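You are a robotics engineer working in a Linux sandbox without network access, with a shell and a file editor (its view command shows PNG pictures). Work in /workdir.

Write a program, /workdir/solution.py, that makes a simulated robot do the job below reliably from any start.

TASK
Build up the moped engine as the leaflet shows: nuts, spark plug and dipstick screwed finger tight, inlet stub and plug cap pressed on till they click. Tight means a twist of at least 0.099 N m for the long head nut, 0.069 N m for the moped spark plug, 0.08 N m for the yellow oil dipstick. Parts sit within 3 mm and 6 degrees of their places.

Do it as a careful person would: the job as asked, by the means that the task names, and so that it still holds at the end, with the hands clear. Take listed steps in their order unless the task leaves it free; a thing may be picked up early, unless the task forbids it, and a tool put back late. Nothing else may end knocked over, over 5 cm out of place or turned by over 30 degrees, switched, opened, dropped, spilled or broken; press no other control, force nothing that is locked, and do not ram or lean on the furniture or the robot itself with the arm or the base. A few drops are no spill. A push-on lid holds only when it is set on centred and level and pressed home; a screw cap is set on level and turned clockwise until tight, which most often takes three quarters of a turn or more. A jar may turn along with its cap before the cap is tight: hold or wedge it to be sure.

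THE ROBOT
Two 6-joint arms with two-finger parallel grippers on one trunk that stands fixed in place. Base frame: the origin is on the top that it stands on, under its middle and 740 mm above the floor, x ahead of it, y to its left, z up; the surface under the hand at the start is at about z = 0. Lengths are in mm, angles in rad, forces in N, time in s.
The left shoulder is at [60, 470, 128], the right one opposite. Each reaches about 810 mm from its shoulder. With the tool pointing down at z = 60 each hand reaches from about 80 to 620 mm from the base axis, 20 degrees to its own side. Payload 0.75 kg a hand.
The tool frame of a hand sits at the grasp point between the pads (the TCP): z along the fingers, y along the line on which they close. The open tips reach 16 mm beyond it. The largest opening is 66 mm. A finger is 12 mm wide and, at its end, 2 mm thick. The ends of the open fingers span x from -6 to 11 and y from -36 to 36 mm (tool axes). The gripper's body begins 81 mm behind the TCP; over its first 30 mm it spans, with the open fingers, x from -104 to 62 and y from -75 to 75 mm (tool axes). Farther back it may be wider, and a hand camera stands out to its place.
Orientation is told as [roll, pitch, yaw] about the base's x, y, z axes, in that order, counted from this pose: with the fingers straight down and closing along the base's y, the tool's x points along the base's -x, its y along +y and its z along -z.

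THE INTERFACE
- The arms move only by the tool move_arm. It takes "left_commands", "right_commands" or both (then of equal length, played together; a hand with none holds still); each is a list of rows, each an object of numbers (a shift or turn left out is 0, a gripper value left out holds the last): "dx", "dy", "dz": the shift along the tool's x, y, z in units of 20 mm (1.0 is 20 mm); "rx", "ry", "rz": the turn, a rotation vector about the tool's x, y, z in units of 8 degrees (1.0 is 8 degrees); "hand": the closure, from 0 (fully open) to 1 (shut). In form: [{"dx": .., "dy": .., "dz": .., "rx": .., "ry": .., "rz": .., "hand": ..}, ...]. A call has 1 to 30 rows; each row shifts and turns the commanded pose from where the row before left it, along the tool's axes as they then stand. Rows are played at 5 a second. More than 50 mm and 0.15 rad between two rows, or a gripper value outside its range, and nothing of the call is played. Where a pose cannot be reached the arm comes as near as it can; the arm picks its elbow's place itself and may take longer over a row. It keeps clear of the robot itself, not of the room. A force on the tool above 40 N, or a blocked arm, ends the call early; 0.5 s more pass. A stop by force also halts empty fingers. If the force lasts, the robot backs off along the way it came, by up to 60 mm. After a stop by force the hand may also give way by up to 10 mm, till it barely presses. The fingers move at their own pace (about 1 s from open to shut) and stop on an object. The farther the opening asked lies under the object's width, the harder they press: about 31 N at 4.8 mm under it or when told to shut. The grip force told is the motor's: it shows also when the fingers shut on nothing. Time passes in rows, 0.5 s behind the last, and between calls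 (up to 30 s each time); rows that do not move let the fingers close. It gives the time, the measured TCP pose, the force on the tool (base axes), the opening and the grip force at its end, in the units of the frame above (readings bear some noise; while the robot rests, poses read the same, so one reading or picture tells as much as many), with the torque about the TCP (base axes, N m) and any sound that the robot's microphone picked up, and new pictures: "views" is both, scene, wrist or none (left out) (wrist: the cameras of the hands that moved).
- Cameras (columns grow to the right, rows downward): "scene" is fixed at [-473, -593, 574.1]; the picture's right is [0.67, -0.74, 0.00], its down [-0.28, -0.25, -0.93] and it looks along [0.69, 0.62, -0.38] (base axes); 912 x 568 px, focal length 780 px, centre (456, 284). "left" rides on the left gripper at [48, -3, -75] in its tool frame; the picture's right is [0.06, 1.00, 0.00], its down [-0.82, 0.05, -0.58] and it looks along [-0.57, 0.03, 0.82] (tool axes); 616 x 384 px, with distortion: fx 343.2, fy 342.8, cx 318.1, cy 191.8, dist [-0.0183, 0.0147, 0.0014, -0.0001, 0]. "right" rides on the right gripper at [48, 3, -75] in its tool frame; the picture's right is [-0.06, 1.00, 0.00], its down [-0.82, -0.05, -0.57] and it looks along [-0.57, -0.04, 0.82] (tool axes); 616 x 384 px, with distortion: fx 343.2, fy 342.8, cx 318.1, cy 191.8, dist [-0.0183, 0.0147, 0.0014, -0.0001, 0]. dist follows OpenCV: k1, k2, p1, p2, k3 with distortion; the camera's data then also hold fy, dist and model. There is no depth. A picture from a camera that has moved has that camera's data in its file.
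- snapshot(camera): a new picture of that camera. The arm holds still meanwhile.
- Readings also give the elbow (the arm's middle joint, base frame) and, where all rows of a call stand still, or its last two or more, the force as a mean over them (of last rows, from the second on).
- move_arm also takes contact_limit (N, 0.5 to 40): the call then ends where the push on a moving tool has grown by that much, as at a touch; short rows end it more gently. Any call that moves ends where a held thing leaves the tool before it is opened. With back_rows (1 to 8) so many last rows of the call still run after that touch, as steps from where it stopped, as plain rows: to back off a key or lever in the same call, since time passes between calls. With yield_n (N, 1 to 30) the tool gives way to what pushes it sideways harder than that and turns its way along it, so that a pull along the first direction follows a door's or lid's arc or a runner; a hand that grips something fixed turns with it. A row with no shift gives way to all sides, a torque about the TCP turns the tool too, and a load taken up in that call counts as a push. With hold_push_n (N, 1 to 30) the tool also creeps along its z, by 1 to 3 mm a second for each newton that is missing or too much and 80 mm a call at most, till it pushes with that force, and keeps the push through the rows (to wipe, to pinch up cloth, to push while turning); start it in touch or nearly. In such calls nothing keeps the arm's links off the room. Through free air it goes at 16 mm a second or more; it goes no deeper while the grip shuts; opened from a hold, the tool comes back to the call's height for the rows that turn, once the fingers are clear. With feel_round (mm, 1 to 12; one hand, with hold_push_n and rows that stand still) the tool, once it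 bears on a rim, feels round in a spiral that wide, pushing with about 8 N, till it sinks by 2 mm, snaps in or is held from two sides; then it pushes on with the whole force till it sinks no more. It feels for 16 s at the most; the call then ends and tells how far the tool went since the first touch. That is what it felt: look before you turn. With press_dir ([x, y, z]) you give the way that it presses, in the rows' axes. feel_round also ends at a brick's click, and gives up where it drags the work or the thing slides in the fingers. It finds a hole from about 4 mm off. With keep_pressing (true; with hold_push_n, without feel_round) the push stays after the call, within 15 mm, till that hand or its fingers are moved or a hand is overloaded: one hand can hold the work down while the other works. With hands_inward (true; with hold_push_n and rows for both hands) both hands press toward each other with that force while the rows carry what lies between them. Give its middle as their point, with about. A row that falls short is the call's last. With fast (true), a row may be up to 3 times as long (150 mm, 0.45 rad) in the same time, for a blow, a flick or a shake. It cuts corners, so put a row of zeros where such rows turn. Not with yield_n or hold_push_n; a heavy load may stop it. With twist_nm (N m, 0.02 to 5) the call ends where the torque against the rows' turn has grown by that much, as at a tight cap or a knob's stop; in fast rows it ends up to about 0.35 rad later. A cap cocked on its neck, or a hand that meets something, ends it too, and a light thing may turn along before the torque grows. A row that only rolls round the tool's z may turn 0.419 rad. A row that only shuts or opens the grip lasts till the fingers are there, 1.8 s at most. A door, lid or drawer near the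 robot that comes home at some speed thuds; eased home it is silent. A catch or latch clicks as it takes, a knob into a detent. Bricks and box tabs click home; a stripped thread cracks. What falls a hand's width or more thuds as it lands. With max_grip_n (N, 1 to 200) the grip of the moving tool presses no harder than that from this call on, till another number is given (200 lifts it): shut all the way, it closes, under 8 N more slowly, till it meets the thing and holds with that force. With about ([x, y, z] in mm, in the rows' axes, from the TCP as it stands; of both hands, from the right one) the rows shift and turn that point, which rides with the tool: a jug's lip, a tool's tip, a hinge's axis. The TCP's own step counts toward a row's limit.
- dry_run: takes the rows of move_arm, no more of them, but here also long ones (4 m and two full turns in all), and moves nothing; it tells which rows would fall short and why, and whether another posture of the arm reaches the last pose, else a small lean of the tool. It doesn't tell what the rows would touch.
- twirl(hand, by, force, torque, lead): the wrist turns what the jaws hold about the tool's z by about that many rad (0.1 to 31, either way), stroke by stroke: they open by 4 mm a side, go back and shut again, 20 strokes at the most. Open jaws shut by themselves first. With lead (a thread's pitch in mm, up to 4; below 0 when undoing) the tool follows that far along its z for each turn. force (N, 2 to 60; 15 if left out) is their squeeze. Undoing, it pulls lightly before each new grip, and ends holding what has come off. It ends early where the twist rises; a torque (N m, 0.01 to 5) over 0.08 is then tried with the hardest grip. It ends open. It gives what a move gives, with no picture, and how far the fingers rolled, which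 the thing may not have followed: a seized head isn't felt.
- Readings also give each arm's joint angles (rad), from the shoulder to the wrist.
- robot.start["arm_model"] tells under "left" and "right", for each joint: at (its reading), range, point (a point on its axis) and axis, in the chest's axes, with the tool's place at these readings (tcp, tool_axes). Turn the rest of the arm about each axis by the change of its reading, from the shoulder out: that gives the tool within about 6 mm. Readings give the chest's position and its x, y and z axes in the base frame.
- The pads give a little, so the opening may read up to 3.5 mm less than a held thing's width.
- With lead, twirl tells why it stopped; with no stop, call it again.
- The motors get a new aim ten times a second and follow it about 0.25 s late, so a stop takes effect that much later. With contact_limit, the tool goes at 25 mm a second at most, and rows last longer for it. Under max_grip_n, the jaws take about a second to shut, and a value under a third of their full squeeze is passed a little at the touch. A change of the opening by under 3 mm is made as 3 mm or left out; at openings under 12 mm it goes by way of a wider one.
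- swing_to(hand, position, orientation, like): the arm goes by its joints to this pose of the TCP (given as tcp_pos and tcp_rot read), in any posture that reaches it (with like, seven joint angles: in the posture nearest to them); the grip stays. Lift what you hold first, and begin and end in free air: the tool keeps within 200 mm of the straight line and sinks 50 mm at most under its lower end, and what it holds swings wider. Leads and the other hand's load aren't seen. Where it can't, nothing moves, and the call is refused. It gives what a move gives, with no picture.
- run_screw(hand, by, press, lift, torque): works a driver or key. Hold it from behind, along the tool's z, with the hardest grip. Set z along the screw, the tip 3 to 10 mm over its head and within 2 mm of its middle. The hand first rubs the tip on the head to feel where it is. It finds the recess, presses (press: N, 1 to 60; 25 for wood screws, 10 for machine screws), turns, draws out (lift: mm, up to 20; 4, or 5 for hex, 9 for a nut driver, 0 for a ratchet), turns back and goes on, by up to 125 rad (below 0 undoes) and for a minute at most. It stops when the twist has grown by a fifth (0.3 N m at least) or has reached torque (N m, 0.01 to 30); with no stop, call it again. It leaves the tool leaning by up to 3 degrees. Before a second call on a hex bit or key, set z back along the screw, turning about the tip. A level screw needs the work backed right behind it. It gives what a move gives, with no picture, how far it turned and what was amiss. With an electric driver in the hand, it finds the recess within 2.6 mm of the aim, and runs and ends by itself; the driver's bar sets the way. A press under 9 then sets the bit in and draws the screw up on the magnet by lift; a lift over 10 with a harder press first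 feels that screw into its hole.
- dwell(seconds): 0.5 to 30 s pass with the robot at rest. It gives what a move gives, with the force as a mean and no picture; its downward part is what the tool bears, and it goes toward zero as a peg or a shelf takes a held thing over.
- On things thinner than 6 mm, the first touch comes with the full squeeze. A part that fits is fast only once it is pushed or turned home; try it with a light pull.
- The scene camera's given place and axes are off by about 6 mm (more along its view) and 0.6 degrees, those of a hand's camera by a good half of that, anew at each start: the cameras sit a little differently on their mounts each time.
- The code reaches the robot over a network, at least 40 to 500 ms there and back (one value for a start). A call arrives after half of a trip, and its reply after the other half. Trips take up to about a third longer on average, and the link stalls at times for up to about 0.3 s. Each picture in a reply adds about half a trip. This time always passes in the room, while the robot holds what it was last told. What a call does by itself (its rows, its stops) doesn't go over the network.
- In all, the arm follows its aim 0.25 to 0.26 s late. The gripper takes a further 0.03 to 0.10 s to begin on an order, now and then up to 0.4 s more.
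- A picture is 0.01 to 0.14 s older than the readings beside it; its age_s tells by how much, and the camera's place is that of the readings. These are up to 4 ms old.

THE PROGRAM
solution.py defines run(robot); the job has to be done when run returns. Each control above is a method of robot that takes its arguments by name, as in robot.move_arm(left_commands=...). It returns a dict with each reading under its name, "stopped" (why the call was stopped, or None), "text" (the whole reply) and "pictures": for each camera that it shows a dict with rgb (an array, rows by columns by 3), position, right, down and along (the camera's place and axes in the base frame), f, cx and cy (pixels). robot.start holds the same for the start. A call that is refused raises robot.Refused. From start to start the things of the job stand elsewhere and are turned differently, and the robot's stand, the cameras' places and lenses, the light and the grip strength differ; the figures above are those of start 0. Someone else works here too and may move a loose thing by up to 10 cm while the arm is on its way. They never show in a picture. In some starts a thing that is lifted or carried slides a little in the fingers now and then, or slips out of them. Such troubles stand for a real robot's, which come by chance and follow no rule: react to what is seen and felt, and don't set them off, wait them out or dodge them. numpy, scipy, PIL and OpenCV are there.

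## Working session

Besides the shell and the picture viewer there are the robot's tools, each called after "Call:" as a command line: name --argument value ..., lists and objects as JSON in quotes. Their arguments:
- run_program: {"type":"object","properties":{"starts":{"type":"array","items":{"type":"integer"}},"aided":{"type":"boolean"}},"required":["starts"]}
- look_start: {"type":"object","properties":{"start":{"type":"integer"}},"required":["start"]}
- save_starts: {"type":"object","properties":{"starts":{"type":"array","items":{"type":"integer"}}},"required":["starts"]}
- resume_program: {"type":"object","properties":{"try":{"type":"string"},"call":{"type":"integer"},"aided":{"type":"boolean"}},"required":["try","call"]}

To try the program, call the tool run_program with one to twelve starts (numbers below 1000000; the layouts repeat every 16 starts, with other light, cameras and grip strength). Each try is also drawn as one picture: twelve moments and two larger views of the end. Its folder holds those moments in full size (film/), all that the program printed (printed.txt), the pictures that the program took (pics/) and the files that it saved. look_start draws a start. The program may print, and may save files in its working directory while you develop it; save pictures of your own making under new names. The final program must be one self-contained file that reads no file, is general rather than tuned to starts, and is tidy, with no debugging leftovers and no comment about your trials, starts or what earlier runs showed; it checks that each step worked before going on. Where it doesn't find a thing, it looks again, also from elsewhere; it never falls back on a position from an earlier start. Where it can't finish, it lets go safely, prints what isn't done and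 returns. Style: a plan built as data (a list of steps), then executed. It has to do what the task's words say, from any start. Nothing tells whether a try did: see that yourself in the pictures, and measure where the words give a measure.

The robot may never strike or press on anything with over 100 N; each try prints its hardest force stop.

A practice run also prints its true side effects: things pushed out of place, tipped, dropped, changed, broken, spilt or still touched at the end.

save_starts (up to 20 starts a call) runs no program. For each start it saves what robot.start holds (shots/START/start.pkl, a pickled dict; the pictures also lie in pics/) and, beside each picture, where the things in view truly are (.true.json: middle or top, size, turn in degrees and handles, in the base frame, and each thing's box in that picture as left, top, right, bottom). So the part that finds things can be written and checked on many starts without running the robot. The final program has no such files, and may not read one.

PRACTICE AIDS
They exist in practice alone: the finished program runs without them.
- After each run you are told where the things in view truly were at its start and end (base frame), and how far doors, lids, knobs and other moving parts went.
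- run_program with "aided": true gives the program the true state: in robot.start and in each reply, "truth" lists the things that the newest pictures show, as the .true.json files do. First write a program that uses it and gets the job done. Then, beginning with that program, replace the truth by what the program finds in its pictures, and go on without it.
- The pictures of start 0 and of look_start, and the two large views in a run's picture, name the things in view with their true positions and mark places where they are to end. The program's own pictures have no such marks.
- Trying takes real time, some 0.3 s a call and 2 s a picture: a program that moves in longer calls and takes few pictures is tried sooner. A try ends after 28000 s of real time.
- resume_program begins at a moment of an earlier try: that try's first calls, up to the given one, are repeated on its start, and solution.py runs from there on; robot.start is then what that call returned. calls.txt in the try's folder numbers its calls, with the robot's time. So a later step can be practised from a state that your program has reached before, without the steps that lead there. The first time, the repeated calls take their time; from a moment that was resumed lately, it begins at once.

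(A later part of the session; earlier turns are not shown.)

```bash
cd /workdir; ls; ls src exp runs; cat build.py; cat rec.py
```

```text
__pycache__
an1.py
an2.py
an3.py
an4.py
an5.py
an6.py
an7.py
build.py
dev.py
exp
lib.py
mont.py
off.py
pics
rec.py
runs
sfm.py
shots
show.py
solution.py
src
start0
exp:
e1.py
e2.py
e3.py

runs:
002_start3
003_start0
004_start0
005_start0
006_start0
007_start0
008_start0
009_start0
009_start1
010_start1
011_start0
011_start1
011_start2
011_start3
011_start4
011_start5
011_start6
011_start7

src:
10_geom.py
15_shape.py
20_view.py
30_arm.py
40_calib.py
50_parts.py
import sys,glob
src=''.join(open(f).read() for f in sorted(glob.glob('/workdir/src/*.py')))
open('/workdir/lib.py','w').write(src)
if len(sys.argv)>1 and sys.argv[1]!='final':
    open('/workdir/solution.py','w').write(src+open('/workdir/rec.py').read()+open(sys.argv[1]).read())
elif len(sys.argv)>1: open('/workdir/solution.py','w').write(src)


# ---- development only
import pickle, time, traceback
np.set_printoptions(suppress=True,linewidth=200,precision=2)
class Rec:
    def __init__(s,robot):
        s.r=robot; s.start=robot.start; s.Refused=robot.Refused; s.log=[('start',{},dict(robot.start))]; s.last=robot.start
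    def __getattr__(s,name):
        def f(**kw):
            r=getattr(s.r,name)(**kw); s.log.append((name,kw,r)); s.last=r; return r
        return f
    def save(s): pickle.dump(s.log,open('log.pkl','wb'))
```

```bash
cd /workdir; cat src/10_geom.py src/15_shape.py src/20_view.py
```

```text
from functools import cached_property, lru_cache

import cv2
import numpy as np
from scipy.sparse import coo_matrix, csr_matrix
from scipy.sparse.csgraph import connected_components
from scipy.spatial import ConvexHull, cKDTree
from scipy.spatial.transform import Rotation

cv2.setNumThreads(1)

# ---------------------------------------------------------------- geometry
# Poses are 4 x 4 matrices; lengths are in mm and angles in rad.

DEG = np.pi / 180
X, Y, Z = np.eye(3)
norm = np.linalg.norm
inv = np.linalg.inv


def unit(v):
    return np.asarray(v, float) / (norm(v, axis=-1, keepdims=True) + 1e-12)


def exp(w):
    return cv2.Rodrigues(np.asarray(w, float))[0]


def log(R):
    return Rotation.from_matrix(R).as_rotvec()


def pose(p=(0, 0, 0), R=None):
    T = np.eye(4)
    T[:3, 3] = p
    if R is not None:
        T[:3, :3] = R
    return T


def shift(x=0.0, y=0.0, z=0.0):
    return pose((x, y, z))


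def turn(axis, angle):
    return pose(R=exp(unit(axis) * angle))


def apply(T, points):
    return np.asarray(points, float) @ T[:3, :3].T + T[:3, 3]


def gap(A, B):
    """Shift and rotation vector, in base axes, that take pose A to pose B."""
    return np.r_[B[:3, 3] - A[:3, 3], log(B[:3, :3] @ A[:3, :3].T)]


def nudge(T, d):
    """The inverse of gap: T shifted by d[:3] and turned about its origin by d[3:]."""
    return pose(T[:3, 3] + d[:3], exp(d[3:]) @ T[:3, :3])


def frame(p, z, x):
    """The pose at p with this z axis and its x axis as near to x as can be."""
    z = unit(z)
    x = unit(x - np.dot(x, z) * z)
    return pose(p, np.c_[x, np.cross(z, x), z])


def heading(angle):
    return np.array([np.cos(angle), np.sin(angle), 0.0])


def wrap(angle, period=2 * np.pi):
    return (angle + period / 2) % period - period / 2


def yaw_of(T):
    return np.arctan2(T[1, 0], T[0, 0])


def angle_between(a, b):
    return np.arccos(np.clip(np.dot(unit(a), unit(b)), -1, 1))


def skew(v):
    o = np.zeros(len(v))
    return np.stack([o, -v[:, 2], v[:, 1], v[:, 2], o, -v[:, 0], -v[:, 1], v[:, 0], o], 1).reshape(-1, 3, 3)


DOWN = pose(R=np.diag([-1.0, 1.0, -1.0]))


def tool_at(p, yaw=0.0, pitch=0.0):
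    """Fingers down; the camera looks toward the heading yaw, and more steeply down with pitch."""
    return pose(p) @ turn(Z, yaw) @ turn(Y, pitch) @ DOWN


# -------------------------------------------------------------- kinematics
# Six joints: waist, shoulder, elbow, forearm roll, wrist pitch, wrist roll.

SIDE = {"left": 1, "right": -1}
SHOULDER = {hand: np.array([60.0, 470.0 * s, 128.0]) for hand, s in SIDE.items()}
UPPER_ARM, FOREARM, HAND = np.array([59.55, 0.0, 300.0]), 300.0, 199.8
JOINT_LOW = np.array([-2.9, -1.6, 0.42, -2.6, 0.35, -2.95])
JOINT_HIGH = np.array([2.9, 1.18, 2.9, 2.6, 2.15, 2.95])
STIFFNESS = np.array([43.0, 265.0, 227.0, 10.4, 37.0, 10.4])


def chain(hand, q):
    """The tool's pose, and each joint's axis and a point on it."""
    R1 = exp(Z * q[0]) @ exp(Y * q[1])
    R2 = R1 @ exp(Y * q[2])
    R3 = R2 @ exp(Z * q[3])
    R4 = R3 @ exp(Y * q[4]) @ exp(Z * q[5])
    elbow = SHOULDER[hand] + R1 @ UPPER_ARM
    wrist = elbow + R2[:, 2] * FOREARM
    axes = np.array([Z, R1[:, 1], R2[:, 1], R2[:, 2], R3[:, 1], R4[:, 2]])
    points = np.array([SHOULDER[hand], SHOULDER[hand], elbow, elbow, wrist, wrist])
    return pose(wrist + R4[:, 2] * HAND, R4), axes, points


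def forward(hand, q):
    return chain(hand, q)[0]


def jacobian(hand, q):
    T, axes, points = chain(hand, q)
    return np.c_[np.cross(axes, T[:3, 3] - points), axes].T


def inverse(hand, T):
    """Joint angles for T with the elbow up and the wrist bent down, or None if it is too far."""
    w = T[:3, 3] - T[:3, 2] * HAND - SHOULDER[hand]
    a, b, d = norm(UPPER_ARM), FOREARM, norm(w)
    if not abs(a - b) + 1 < d < a + b:
        return None
    upper = np.arctan2(np.hypot(w[0], w[1]), w[2]) - np.arccos((a * a + d * d - b * b) / (2 * a * d))
    lean = np.arctan2(UPPER_ARM[0], UPPER_ARM[2])
    q0, q1 = np.arctan2(w[1], w[0]), upper - lean
    q2 = np.pi - np.arccos((a * a + b * b - d * d) / (2 * a * b)) + lean
    W = (exp(Z * q0) @ exp(Y * (q1 + q2))).T @ T[:3, :3]
    return np.array([q0, q1, q2, np.arctan2(W[1, 2], W[0, 2]), np.arccos(np.clip(W[2, 2], -1, 1)),
                     np.arctan2(W[2, 1], -W[2, 0])])


# ------------------------------------------------------------------ shapes

def circle(r, z, x=0.0, y=0.0, n=32):
    a = np.arange(n) * 2 * np.pi / n
    return np.c_[x + r * np.cos(a), y + r * np.sin(a), np.full(n, float(z))]


def rod(r, low, high, x=0.0, y=0.0, n=32):
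    return np.r_[circle(r, low, x, y, n), circle(r, high, x, y, n)]


def oblong(half_x, half_y, z, x=0.0, y=0.0, corner=0.0):
    """The outline of a level rectangle with rounded corners."""
    arc = np.linspace(0, np.pi / 2, 6 if corner else 1)
    return np.array([(x + sx * (half_x - corner) + corner * np.cos(a + k * np.pi / 2),
                      y + sy * (half_y - corner) + corner * np.sin(a + k * np.pi / 2), z)
                     for k, (sx, sy) in enumerate(((1, 1), (-1, 1), (-1, -1), (1, -1))) for a in arc])


def block(half_x, half_y, low, high, x=0.0, y=0.0, corner=0.0):
    return np.r_[oblong(half_x, half_y, low, x, y, corner), oblong(half_x, half_y, high, x, y, corner)]


def skin(solid, spacing):
    """Points all over the surface of a convex solid."""
    points = []
    for corners in solid[ConvexHull(solid).simplices]:
        a, b, c = np.roll(corners, -norm(np.roll(corners, 1, 0) - np.roll(corners, 2, 0), axis=1).argmin(), 0)
        s, t = (np.linspace(0, 1, int(1.3 * norm(side) / spacing) + 2) for side in (b - a, c - b))
        points.append((a + s[:, None, None] * (b - a + t[:, None] * (c - b))).reshape(-1, 3))
    points = np.concatenate([solid] + points)
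    return points[np.unique((points // spacing).astype(int) @ (1, 4096, 4096 ** 2), return_index=True)[1]]


class Shape:
    """Convex solids, given by their corners, and closed lines on them (counter-clockwise from outside).

    bulk are solids that hide things and stand in the way, but whose edges are not looked for.
    """

    def __init__(self, solids, lines=(), bulk=(), spacing=1.0):
        self.solids = [*solids, *bulk]
        self.corners = np.concatenate(self.solids)
        self.middle = (self.corners.min(0) + self.corners.max(0)) / 2
        self.faces, self.balls, edges = [], [], [np.zeros((0, 4, 3))]
        for k, points in enumerate(self.solids):
            hull = ConvexHull(points)
            self.faces.append(np.unique(hull.equations.round(5), axis=0))
            middle = (points.min(0) + points.max(0)) / 2
            self.balls.append((middle, norm(points - middle, axis=1).max()))
            for c in range(3 * (k < len(solids))):
                ends, other = points[np.delete(hull.simplices, c, 1)], hull.neighbors[:, c]
                n1, n2 = hull.equations[:, :3], hull.equations[other, :3]
                real = (other > np.arange(len(other))) & ((n1 * n2).sum(1) < 0.9999)
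                edges.append(np.stack([ends[:, 0], ends[:, 1], n1, n2], 1)[real])
        for line in lines:
            ahead = np.roll(line, -1, 0)
            normal = np.broadcast_to(unit(np.cross(line, ahead).sum(0)), line.shape)
            edges.append(np.stack([line, ahead, normal, normal], 1))
        a, b, n1, n2 = np.concatenate(edges).transpose(1, 0, 2)
        count = np.ceil(norm(b - a, axis=1) / spacing).astype(int)
        i = np.repeat(np.arange(len(a)), count)
        t = (np.arange(len(i)) - (np.cumsum(count) - count)[i] + 0.5) / count[i]
        self.points, self.along = a[i] + (b - a)[i] * t[:, None], unit(b - a)[i]
        self.length = (norm(b - a, axis=1) / count)[i]
        self.normals = np.stack([n1, n2], 1)[i]
        bend = (n1 * n2).sum(1)[i]
        self.sharp = (bend < 0.8) | (bend > 0.99999)

    def hides(self, points, eye, margin=-0.25):
        """Which points, in the shape's frame, lie behind or within its solids as seen from eye."""
        hidden = np.zeros(len(points), bool)
        way = eye - points
        for faces, (middle, radius) in zip(self.faces, self.balls):
            t = np.clip(((middle - points) * way).sum(1) / (way * way).sum(1), 0, 1)
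            near = np.flatnonzero(~hidden & (norm(points + t[:, None] * way - middle, axis=1) < radius + margin + 1))
            outside, rate = points[near] @ faces[:, :3].T + faces[:, 3] - margin, way[near] @ faces[:, :3].T
            cross = -outside / np.where(np.abs(rate) < 1e-9, 1e-9, rate)
            enter = np.where(rate <= -1e-9, cross, 0).max(1, initial=0)
            hidden[near] = enter < np.where(rate > -1e-9, cross, 1).min(1, initial=1)
        return hidden

    def outline(self, eye):
        """Indices of the edge points that show from eye."""
        facing = np.einsum("nij,nj->ni", self.normals, eye - self.points) > 0
        i = np.flatnonzero(facing.any(1) & (self.sharp | ~facing.all(1)))
        return i[~self.hides(self.points[i], eye)]

    @cached_property
    def cloud(self):
        return np.concatenate([skin(solid, np.clip(np.ptp(solid, axis=0).max() / 60, 1.5, 5)) for solid in self.solids])


# ---------------------------------------------------------------- pictures

@lru_cache(maxsize=64)
def fingers(width):
    """Both fingers' blades and knuckles in the tool frame."""
    blade = [(-2, 0, 16.3), (8.8, 0, 16.3), (-2, 1.5, 16.3), (8.8, 1.5, 16.3),
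             (-19, 3.5, -40), (21, 3.5, -40), (-19, 23, -40), (21, 23, -40)]
    knuckle = [(x, y, z) for x, z in ((-19, -39), (22.5, -39), (27, -47), (27, -66), (-29, -66)) for y in (3.5, 46)]
    return [(np.array(part) + (0, width / 2, 0)) * (1, s, 1) for s in (1, -1) for part in (blade, knuckle)]


@lru_cache(maxsize=64)
def finger_shape(width):
    return Shape([], bulk=fingers(width))


@lru_cache(maxsize=6)
def slopes(view):
    """The picture's Lab gradient: three channels along the rows, three down the columns."""
    lab = cv2.cvtColor(view.rgb.astype(np.float32) / 255, cv2.COLOR_RGB2Lab)
    smooth = cv2.GaussianBlur(lab, (0, 0), 0.6) * np.float32([1, 1.5, 1.5])
    return [cv2.Scharr(smooth, cv2.CV_32F, *d, scale=1 / 32) for d in ((1, 0), (0, 1))]


def sample(image, uv):
    flat = np.asarray(uv, np.float32).reshape(-1, 1, 2)
    pieces = [cv2.remap(image, flat[i:i + 30000], None, cv2.INTER_LINEAR) for i in range(0, len(flat), 30000)]
    return np.concatenate(pieces or [np.zeros(0)]).reshape(uv.shape[:-1] + image.shape[2:])


class View:
    """A picture of a hand's camera, freed of distortion, with the arm's state when it was taken."""

    def __init__(self, arm, picture):
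        self.arm, self.q, self.width = arm, arm.q.copy(), round(arm.width * 2) / 2
        self.K = np.array([[picture["f"], 0, picture["cx"]], [0, picture["fy"], picture["cy"]], [0, 0, 1]])
        self.f = picture["f"]
        self.rgb = cv2.undistort(picture["rgb"], self.K, np.asarray(picture["dist"], float))
        self.size = np.array(self.rgb.shape[1::-1])
        self.place()

    def place(self):
        """Works out where the camera was, and which pixels the fingers leave free."""
        self.tool = self.arm.tool_for(self.q)
        self.T = self.tool @ self.arm.mount
        self.eye = self.T[:3, 3]
        free = np.zeros(self.rgb.shape[:2], np.uint8)
        free[3:-3, 3:-3] = 1
        for part in fingers(self.width):
            outline = cv2.convexHull(self.project(apply(self.tool, part)).round().astype(np.int32))
            cv2.fillConvexPoly(free, outline, 0)
        self.free = cv2.erode(free, np.ones((7, 7), np.uint8))

    def project(self, points):
        p = (np.asarray(points, float) - self.eye) @ self.T[:3, :3] @ self.K.T
        return p[..., :2] / np.maximum(p[..., 2:], 5.0)

    def depth(self, points):
        return (np.asarray(points, float) - self.eye) @ self.T[:3, 2]

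    def rays(self, uv):
        uv = np.asarray(uv, float)
        return unit(np.concatenate([uv, np.ones_like(uv[..., :1])], -1) @ inv(self.K).T @ self.T[:3, :3].T)

    def on_level(self, uv, z):
        d = self.rays(uv)
        return self.eye + d * (z - self.eye[2]) / np.minimum(d[..., 2:], -1e-3)

    def shows(self, points, screens=()):
        """Which points are in the picture and hidden neither by the fingers nor by screens (shape, pose)."""
        uv = self.project(points)
        shown = (uv > 4).all(1) & (uv < self.size - 5).all(1) & (self.depth(points) > 20)
        for shape, T, margin in [(finger_shape(self.width), self.tool, 0.8)] + [(*s, -0.25) for s in screens]:
            back = inv(T)
            shown[shown] = ~shape.hides(apply(back, points[shown]), apply(back, self.eye), margin)
        return shown

    def contrast(self, uv, across):
        """How sharply the colour changes at these pixels in these directions."""
        gx, gy = slopes(self)
        return norm(sample(gx, uv) * across[..., :1] + sample(gy, uv) * across[..., 1:], axis=-1)


# ------------------------------------------------------- fitting to pictures

class Edges:
    """The edge points of a shape at pose T that one view should show."""

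    def __init__(self, shape, T, view, screens=()):
        i = shape.outline(apply(inv(T), view.eye))
        i = i[view.shows(apply(T, shape.points[i]), screens)]
        self.view, self.local, self.along, self.length = view, shape.points[i], shape.along[i], shape.length[i]
        self.move(T)

    def move(self, T):
        view = self.view
        self.points = apply(T, self.local)
        self.uv = view.project(self.points)
        run = (view.project(self.points + 0.1 * self.along @ T[:3, :3].T) - self.uv) * 10
        self.pixels = np.minimum(norm(run, axis=1) * self.length, 4.0)
        self.across = unit(run)[:, ::-1] * (1, -1)

    def profile(self, offsets):
        """Contrast at these distances across each point."""
        uv = self.uv[:, None] + self.across[:, None] * offsets[:, None]
        return self.view.contrast(uv, self.across[:, None])

    def search(self, reach):
        """How far across each point the likeliest true edge lies, and how much to trust that."""
        offsets = np.linspace(-1, 1, 21) * (2 * reach + 1)
        g = self.profile(offsets)
        peak = (g[:, 1:-1] >= g[:, :-2]) & (g[:, 1:-1] > g[:, 2:])
        merit = peak * g[:, 1:-1] ** 2 / (g[:, 1:-1] ** 2 + 2.5) * np.exp(-0.5 * (offsets[1:-1] / (reach + 0.5)) ** 2)
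        k, rows = merit.argmax(1) + 1, np.arange(len(g))
        before, top, after = g[rows, k - 1], g[rows, k], g[rows, k + 1]
        fine = np.clip(0.5 * (after - before) / np.maximum(2 * top - before - after, 1e-6), -0.5, 0.5)
        return offsets[k] + fine * (offsets[1] - offsets[0]), merit.any(1) * top ** 2 / (top ** 2 + 2.5)

    def jacobian(self, T):
        """Pixels across each point for each unit of nudge to T."""
        view, z = self.view, self.view.depth(self.points)[:, None]
        tilt = ((self.uv - view.K[:2, 2]) * self.across).sum(1, keepdims=True)
        g = np.c_[self.across * np.diag(view.K)[:2], -tilt] / z @ view.T[:3, :3].T
        return np.c_[g, np.cross(self.points - T[:3, 3], g)]


def fit(shape, T, views, spread, reach=4.0, screens=(), axes=np.eye(3)):
    """The pose near T at which the shape's edges lie on those of the views.

    spread tells how far the pose may differ from T, along and about axes. Also gives the share of
    the edges that was found, and their length in pixels.
    """
    start, turn_both = T, np.kron(np.eye(2), axes)
    prior = turn_both @ np.diag(np.asarray(spread, float) ** -2) @ turn_both.T
    while True:
        seen = [e for e in (Edges(shape, T, view, screens) for view in views) if len(e.uv)]
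        for _ in range(3):
            H, b = prior.copy(), -prior @ gap(start, T)
            for e in seen:
                d, trust = e.search(reach)
                J = e.jacobian(T)
                w = e.pixels * trust / (1 + (d / reach) ** 2) ** 2 / (8 * reach ** 2)
                H += J.T @ (J * w[:, None])
                b += J.T @ (d * w)
            T = nudge(T, np.linalg.solve(H, b))
            for e in seen:
                e.move(T)
        if reach <= 0.8:
            break
        reach = max(0.8, reach / 1.7)
    found = total = 0.0
    for e in seen:
        d, trust = e.search(1.0)
        found += (e.pixels * trust * np.exp(-0.5 * (d / 0.9) ** 2)).sum()
        total += e.pixels.sum()
    return T, found / max(total, 1.0), total
```

```bash
cd /workdir; cat src/30_arm.py src/40_calib.py
```

```text
# -------------------------------------------------------------------- arms

WIDEST = 66.0
TIP = 16.0
PAD = 3.3


class Trouble(Exception):
    """Something did not work out; the step at hand may be tried again."""


def read_pose(reply, hand):
    R = Rotation.from_euler("xyz", reply[hand + "_tcp_rot"]).as_matrix()
    return pose(reply[hand + "_tcp_pos"], R) @ DOWN


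def camera_pose(picture):
    return frame(picture["position"], picture["along"], np.asarray(picture["right"]))


def joints_near(hand, T, q):
    """Joint angles for T that lie next to q."""
    q = q.copy()
    for _ in range(5):
        J, error = jacobian(hand, q), gap(forward(hand, q), T)
        J[3:] *= 200
        error[3:] *= 200
        q += np.linalg.solve(J.T @ J + 4 * np.eye(6), J.T @ error)
    return q


class Lag:
    """How far each joint stays behind its aim: a sag, plus friction against the way it last moved."""

    def __init__(self):
        self.value = np.array([[0, -9, -11, 0, 0, 0], [7.5, 10, 8, 5, 4, 2.5]]).T * 1e-3
        self.doubt = np.tile(np.diag([3e-3, 2e-3]) ** 2, (6, 1, 1))

    def lead(self, way):
        return self.value[:, 0] + way * self.value[:, 1]

    def loosen(self, amount):
        self.doubt += np.diag([1.0, 0.1]) * amount ** 2 * np.array([0.3, 1, 1, 0.3, 0.3, 0.1])[:, None, None]

    def learn(self, way, short):
        """short is how far each joint ended short of its goal, having been sent this way."""
        h = np.c_[np.ones(6), way] * (way != 0)[:, None]
        spread = (self.doubt @ h[:, :, None])[:, :, 0]
        gain = spread / ((spread * h).sum(1) + 0.7e-3 ** 2)[:, None]
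        self.value += gain * np.clip(short, -0.02, 0.02)[:, None]
        self.value[:, 1] = np.clip(self.value[:, 1], 1e-3, 16e-3)
        self.doubt -= gain[:, :, None] * spread[:, None, :]


class Arm:
    """One arm. All poses given to it are true ones; it allows for its joints' offsets, sag and friction."""

    def __init__(self, robot, hand, team):
        self.robot, self.hand, self.team = robot, hand, team
        self.offsets, self.base, self.lag = np.zeros(6), np.eye(4), Lag()
        self.read(robot.start)
        self.aim = read_pose(robot.start, hand)
        self.mount = self.told_mount = inv(self.aim) @ camera_pose(robot.start["pictures"][hand])
        self.opening, self.view, self.load = WIDEST, None, None
        self.home = tool_at((270, 400 * SIDE[hand], 290))

    @property
    def other(self):
        return next(arm for arm in self.team.values() if arm is not self)

    def tool_for(self, q):
        return self.base @ forward(self.hand, q + self.offsets)

    @property
    def tool(self):
        return self.tool_for(self.q)

    def joints(self, T):
        """The joint readings that put the tool at T, or None."""
        q = inverse(self.hand, inv(self.base) @ T)
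        if q is None:
            return None
        q = q - self.offsets
        return q if (q > JOINT_LOW).all() and (q < JOINT_HIGH).all() else None

    def read(self, reply):
        q = np.array(reply[self.hand + "_joint angles"])[[0, 1, 3, 4, 5, 6]]
        q[[0, 3, 5]] *= -SIDE[self.hand]
        self.q = joints_near(self.hand, read_pose(reply, self.hand), q)
        self.width = reply[self.hand + "_gripper_width"]
        self.wrench = np.r_[reply[self.hand + "_ft_force"], reply[self.hand + "_wrist_torque"]]

    def call(self, name, **arguments):
        reply = getattr(self.robot, name)(**arguments)
        for arm in self.team.values():
            arm.read(reply)
        picture = reply.get("pictures", {}).get(self.hand)
        if picture is not None:
            self.q = joints_near(self.hand, camera_pose(picture) @ inv(self.told_mount), self.q)
            self.view = View(self, picture)
        return reply

    def look(self):
        self.call("snapshot", camera=self.hand)
        return self.view

    def rows(self, steps, look=False, **options):
        """Plays steps, each a change of pose in the tool's axes."""
        rows = [dict(zip(("dx", "dy", "dz", "rx", "ry", "rz", "hand"),
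                         map(float, (*step[:3, 3] / 20, *log(step[:3, :3]) / (8 * DEG), 1 - self.opening / WIDEST))))
                for step in steps]
        for i in range(0, len(rows), 30):
            views = "wrist" if look and i + 30 >= len(rows) else "none"
            reply = self.call("move_arm", **{self.hand + "_commands": rows[i:i + 30]}, views=views, **options)
            if reply["stopped"]:
                self.anchor()
                raise Trouble(f"the {self.hand} arm was stopped: {reply['stopped']}")
        return reply

    def play(self, aims, look=False, **options):
        """Runs through joint aims, one a row."""
        steps = []
        for q in aims:
            start, way = self.aim, gap(self.aim, forward(self.hand, q))
            n = int(max(norm(way[:3]) / 48, norm(way[3:]) / 0.148)) + 1
            for t in np.arange(1, n + 1) / n:
                T = nudge(start, way * t)
                steps.append(inv(self.aim) @ T)
                self.aim = T
        return self.rows(steps, look, **options)

    def anchor(self, T=None):
        """Makes the commanded pose a known one again: T as the readings tell it, else where the arm is."""
        T = forward(self.hand, self.q + self.lag.lead(0)) if T is None else T
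        angles = Rotation.from_matrix(T[:3, :3] @ DOWN[:3, :3]).as_euler("xyz")
        self.call("swing_to", hand=self.hand, position=T[:3, 3].tolist(), orientation=angles.tolist())
        self.aim = T

    def between(self, A, B, shares):
        """Poses on the way from A to B: the tool goes straight and turns as the joints would turn it."""
        qa, qb = (inverse(self.hand, inv(self.base) @ T) for T in (A, B))
        if qa is None or qb is None:
            raise Trouble("a pose is out of reach")
        return [pose(A[:3, 3] + (B[:3, 3] - A[:3, 3]) * t, (self.base @ forward(self.hand, qa + (qb - qa) * t))[:3, :3])
                for t in shares]

    def length(self, A, B):
        """The length of that way in mm, with turns counted in."""
        qa, qb = (inverse(self.hand, inv(self.base) @ T) for T in (A, B))
        if qa is None or qb is None:
            raise Trouble("a pose is out of reach")
        turned = max(norm(gap(A, B)[3:]), abs(qb[5] - qa[5]) - abs(qb[0] - qa[0]))
        return max(norm(B[:3, 3] - A[:3, 3]), 300 * turned)

    def go(self, *stops, look=False, pace=1.0, push=None, free=True):
        """Goes through the stops in straight lines, easing in and out of each.

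        push is a force that the tool is to exert at the end; free tells that it touches nothing.
        """
        aims, start, q = [], self.tool, self.q
        for stop in stops:
            length = self.length(start, stop)
            t = np.linspace(0, 1, int(max(length / 33, np.sqrt(length) / 2.2) / pace) + 2)[1:]
            goals = [inverse(self.hand, inv(self.base) @ T) for T in self.between(start, stop, t * t * (3 - 2 * t))]
            if any(goal is None for goal in goals):
                raise Trouble("the way is out of reach")
            goals = np.array(goals) - self.offsets
            steps = np.diff(np.r_[[q], goals], axis=0)
            moves = np.abs(steps).sum(0) > 0.8e-3
            aims += list(goals + self.lag.lead(np.sign(steps) * moves))
            way = np.sign(steps[-1]) * moves * (np.abs(steps[-3:].sum(0)) > 0.8e-3)
            self.lag.loosen(0.5e-3 + 6e-3 * min(1.0, length / 250))
            start, q = stop, goals[-1]
        if push is None:
            aims += [aims[-1], aims[-1], q + self.lag.lead(0)]
        else:
            give = jacobian(self.hand, q)[:3].T @ push / 1000 / STIFFNESS
            aims += [aims[-1] + give * share for share in (0.33, 0.67, 1, 1)]
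        reply = self.play(aims, look)
        if free and push is None:
            self.lag.learn(way, q - self.q)
        return reply

    def settle(self, T, within=0.5, tries=3):
        """Corrects the tool's pose until its fingertips are that near to where they should be."""
        for _ in range(tries):
            error = gap(self.tool @ shift(z=TIP), T @ shift(z=TIP))
            if norm(error[:2]) < within and abs(error[2]) < 2 * within and norm(error[3:]) < within / 50:
                break
            self.go(T)

    def set_fingers(self, opening, force=200, look=False):
        self.opening = float(np.clip(opening, 0, WIDEST))
        return self.rows([np.eye(4)] * 2, look, max_grip_n=force)


# ------------------------------------------------------------- calibration

def matched_points(views):
    """Points that several views show: for each sighting its view, its point and its direction."""
    sift = cv2.SIFT_create(1200, contrastThreshold=0.015, enable_precise_upscale=True)
    spots, marks = [], []
    for view in views:
        keys, d = sift.detectAndCompute(cv2.cvtColor(view.rgb, cv2.COLOR_RGB2GRAY), view.free)
        spots.append((np.array([k.pt for k in keys]) - view.K[:2, 2]) / np.diag(view.K)[:2])
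        marks.append(np.sqrt(d / d.sum(1, keepdims=True)))
    first = np.cumsum([0] + [len(s) for s in spots])
    links = []
    for i in range(len(views)):
        for j in range(i):
            likeness = marks[i] @ marks[j].T
            a, b = np.arange(len(likeness)), likeness.argmax(1)
            second, best = np.partition(likeness, -2, axis=1)[:, -2:].T
            good = (1 - best < 0.68 * (1 - second)) & (likeness.argmax(0)[b] == a)
            a, b = a[good], b[good]
            if len(a) < 15:
                continue
            agree = cv2.findEssentialMat(spots[i][a], spots[j][b], np.eye(3), cv2.USAC_MAGSAC, 0.999, 1 / views[i].f)[1]
            if agree is not None and agree.sum() >= 15:
                links.append(np.c_[first[i] + a, first[j] + b][agree.ravel() > 0])
    a, b = np.concatenate(links).T
    label = connected_components(coo_matrix((np.ones(len(a)), (a, b)), shape=(first[-1],) * 2), directed=False)[1]
    seen_in = np.repeat(np.arange(len(views)), np.diff(first))
    _, pair, count = np.unique(label * len(views) + seen_in, return_inverse=True, return_counts=True)
    keep = count[pair] == 1
    keep &= np.bincount(label[keep], minlength=len(label))[label] >= 2
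    return seen_in[keep], np.unique(label[keep], return_inverse=True)[1], np.concatenate(spots)[keep]


def calibrate(arms, views):
    """Finds each arm's joint offsets and the true seats of its camera and base, so that all views agree."""
    seen_in, point, spot = matched_points(views)
    n, f = point.max() + 1, views[0].f
    spread = np.tile([0.05] * 6 + [2.5] * 3 + [0.005] * 3 + [1.0] * 3 + [0.004] * 3, 2)
    size = len(spread)
    x = np.zeros(size)

    def seats(arm, x):
        offsets, mount, base = x.reshape(2, 3, 6)[int(arm.hand == "right")]
        return offsets, nudge(arm.told_mount, mount), nudge(pose(SHOULDER[arm.hand]), base) @ pose(-SHOULDER[arm.hand])

    def camera(view, x):
        offsets, mount, base = seats(view.arm, x)
        return base @ forward(view.arm.hand, view.q + offsets) @ mount

    def per_point(values):
        total = np.zeros((n,) + values.shape[1:])
        np.add.at(total, point, values)
        return total

    for round_, scale in enumerate((25, 15, 8, 4, 2, 1.2, 0.8, 0.6, 0.6, 0.6, 0.6, 0.6)):
        T = np.array([camera(view, x) for view in views])
        A = np.array([[gap(t, camera(view, x + d)) / 1e-5 for d in np.eye(size) * 1e-5] for view, t in zip(views, T)])
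        eye, R = T[seen_in, :3, 3], T[seen_in, :3, :3]
        if round_ < 5:
            ray = unit(np.einsum("nij,nj->ni", R, np.c_[spot, np.ones(len(spot))]))
            across = np.eye(3) * 1.0001 - ray[:, :, None] * ray[:, None, :]
            points = np.linalg.solve(per_point(across), per_point(across @ (eye + 400 * ray)[:, :, None]))[:, :, 0]
        arm_to_point = points[point] - eye
        local = np.einsum("nji,nj->ni", R, arm_to_point)
        z = np.maximum(local[:, 2:], 20)
        error = f * (spot - local[:, :2] / z)
        root = np.sqrt((local[:, 2] > 60) / (1 + (norm(error, axis=1) / scale) ** 2)) / max(0.4, scale / 2)
        J = np.concatenate([np.broadcast_to(np.eye(2), (len(z), 2, 2)), -(local[:, :2] / z)[:, :, None]], 2)
        Jp = (J * (f * root[:, None] / z)[:, :, None]) @ R.transpose(0, 2, 1)
        Jx = np.concatenate([-Jp, Jp @ skew(arm_to_point)], 2) @ A.transpose(0, 2, 1)[seen_in]
        r = (error * root[:, None])[:, :, None]
        Jpt, flat = Jp.transpose(0, 2, 1), Jx.reshape(-1, size)
        V, W, g = inv(per_point(Jpt @ Jp) + 1e-5 * np.eye(3)), per_point(Jpt @ Jx), per_point(Jpt @ r)
        VW = (V @ W).reshape(-1, size)
        S = flat.T @ flat - W.reshape(-1, size).T @ VW + np.diag(spread ** -2.0)
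        step = np.linalg.solve(S, flat.T @ r.ravel() - VW.T @ g.ravel() - x / spread ** 2)
        x += step
        points += (V @ g)[:, :, 0] - (VW @ step).reshape(n, 3)
    for arm in arms.values():
        arm.offsets, arm.mount, arm.base = seats(arm, x)
    for view in views:
        view.place()
    fits = norm(error, axis=1) < 1
    return {hand: sum(fits[seen_in == i].sum() for i, v in enumerate(views) if v.arm.hand == hand) for hand in arms}
```

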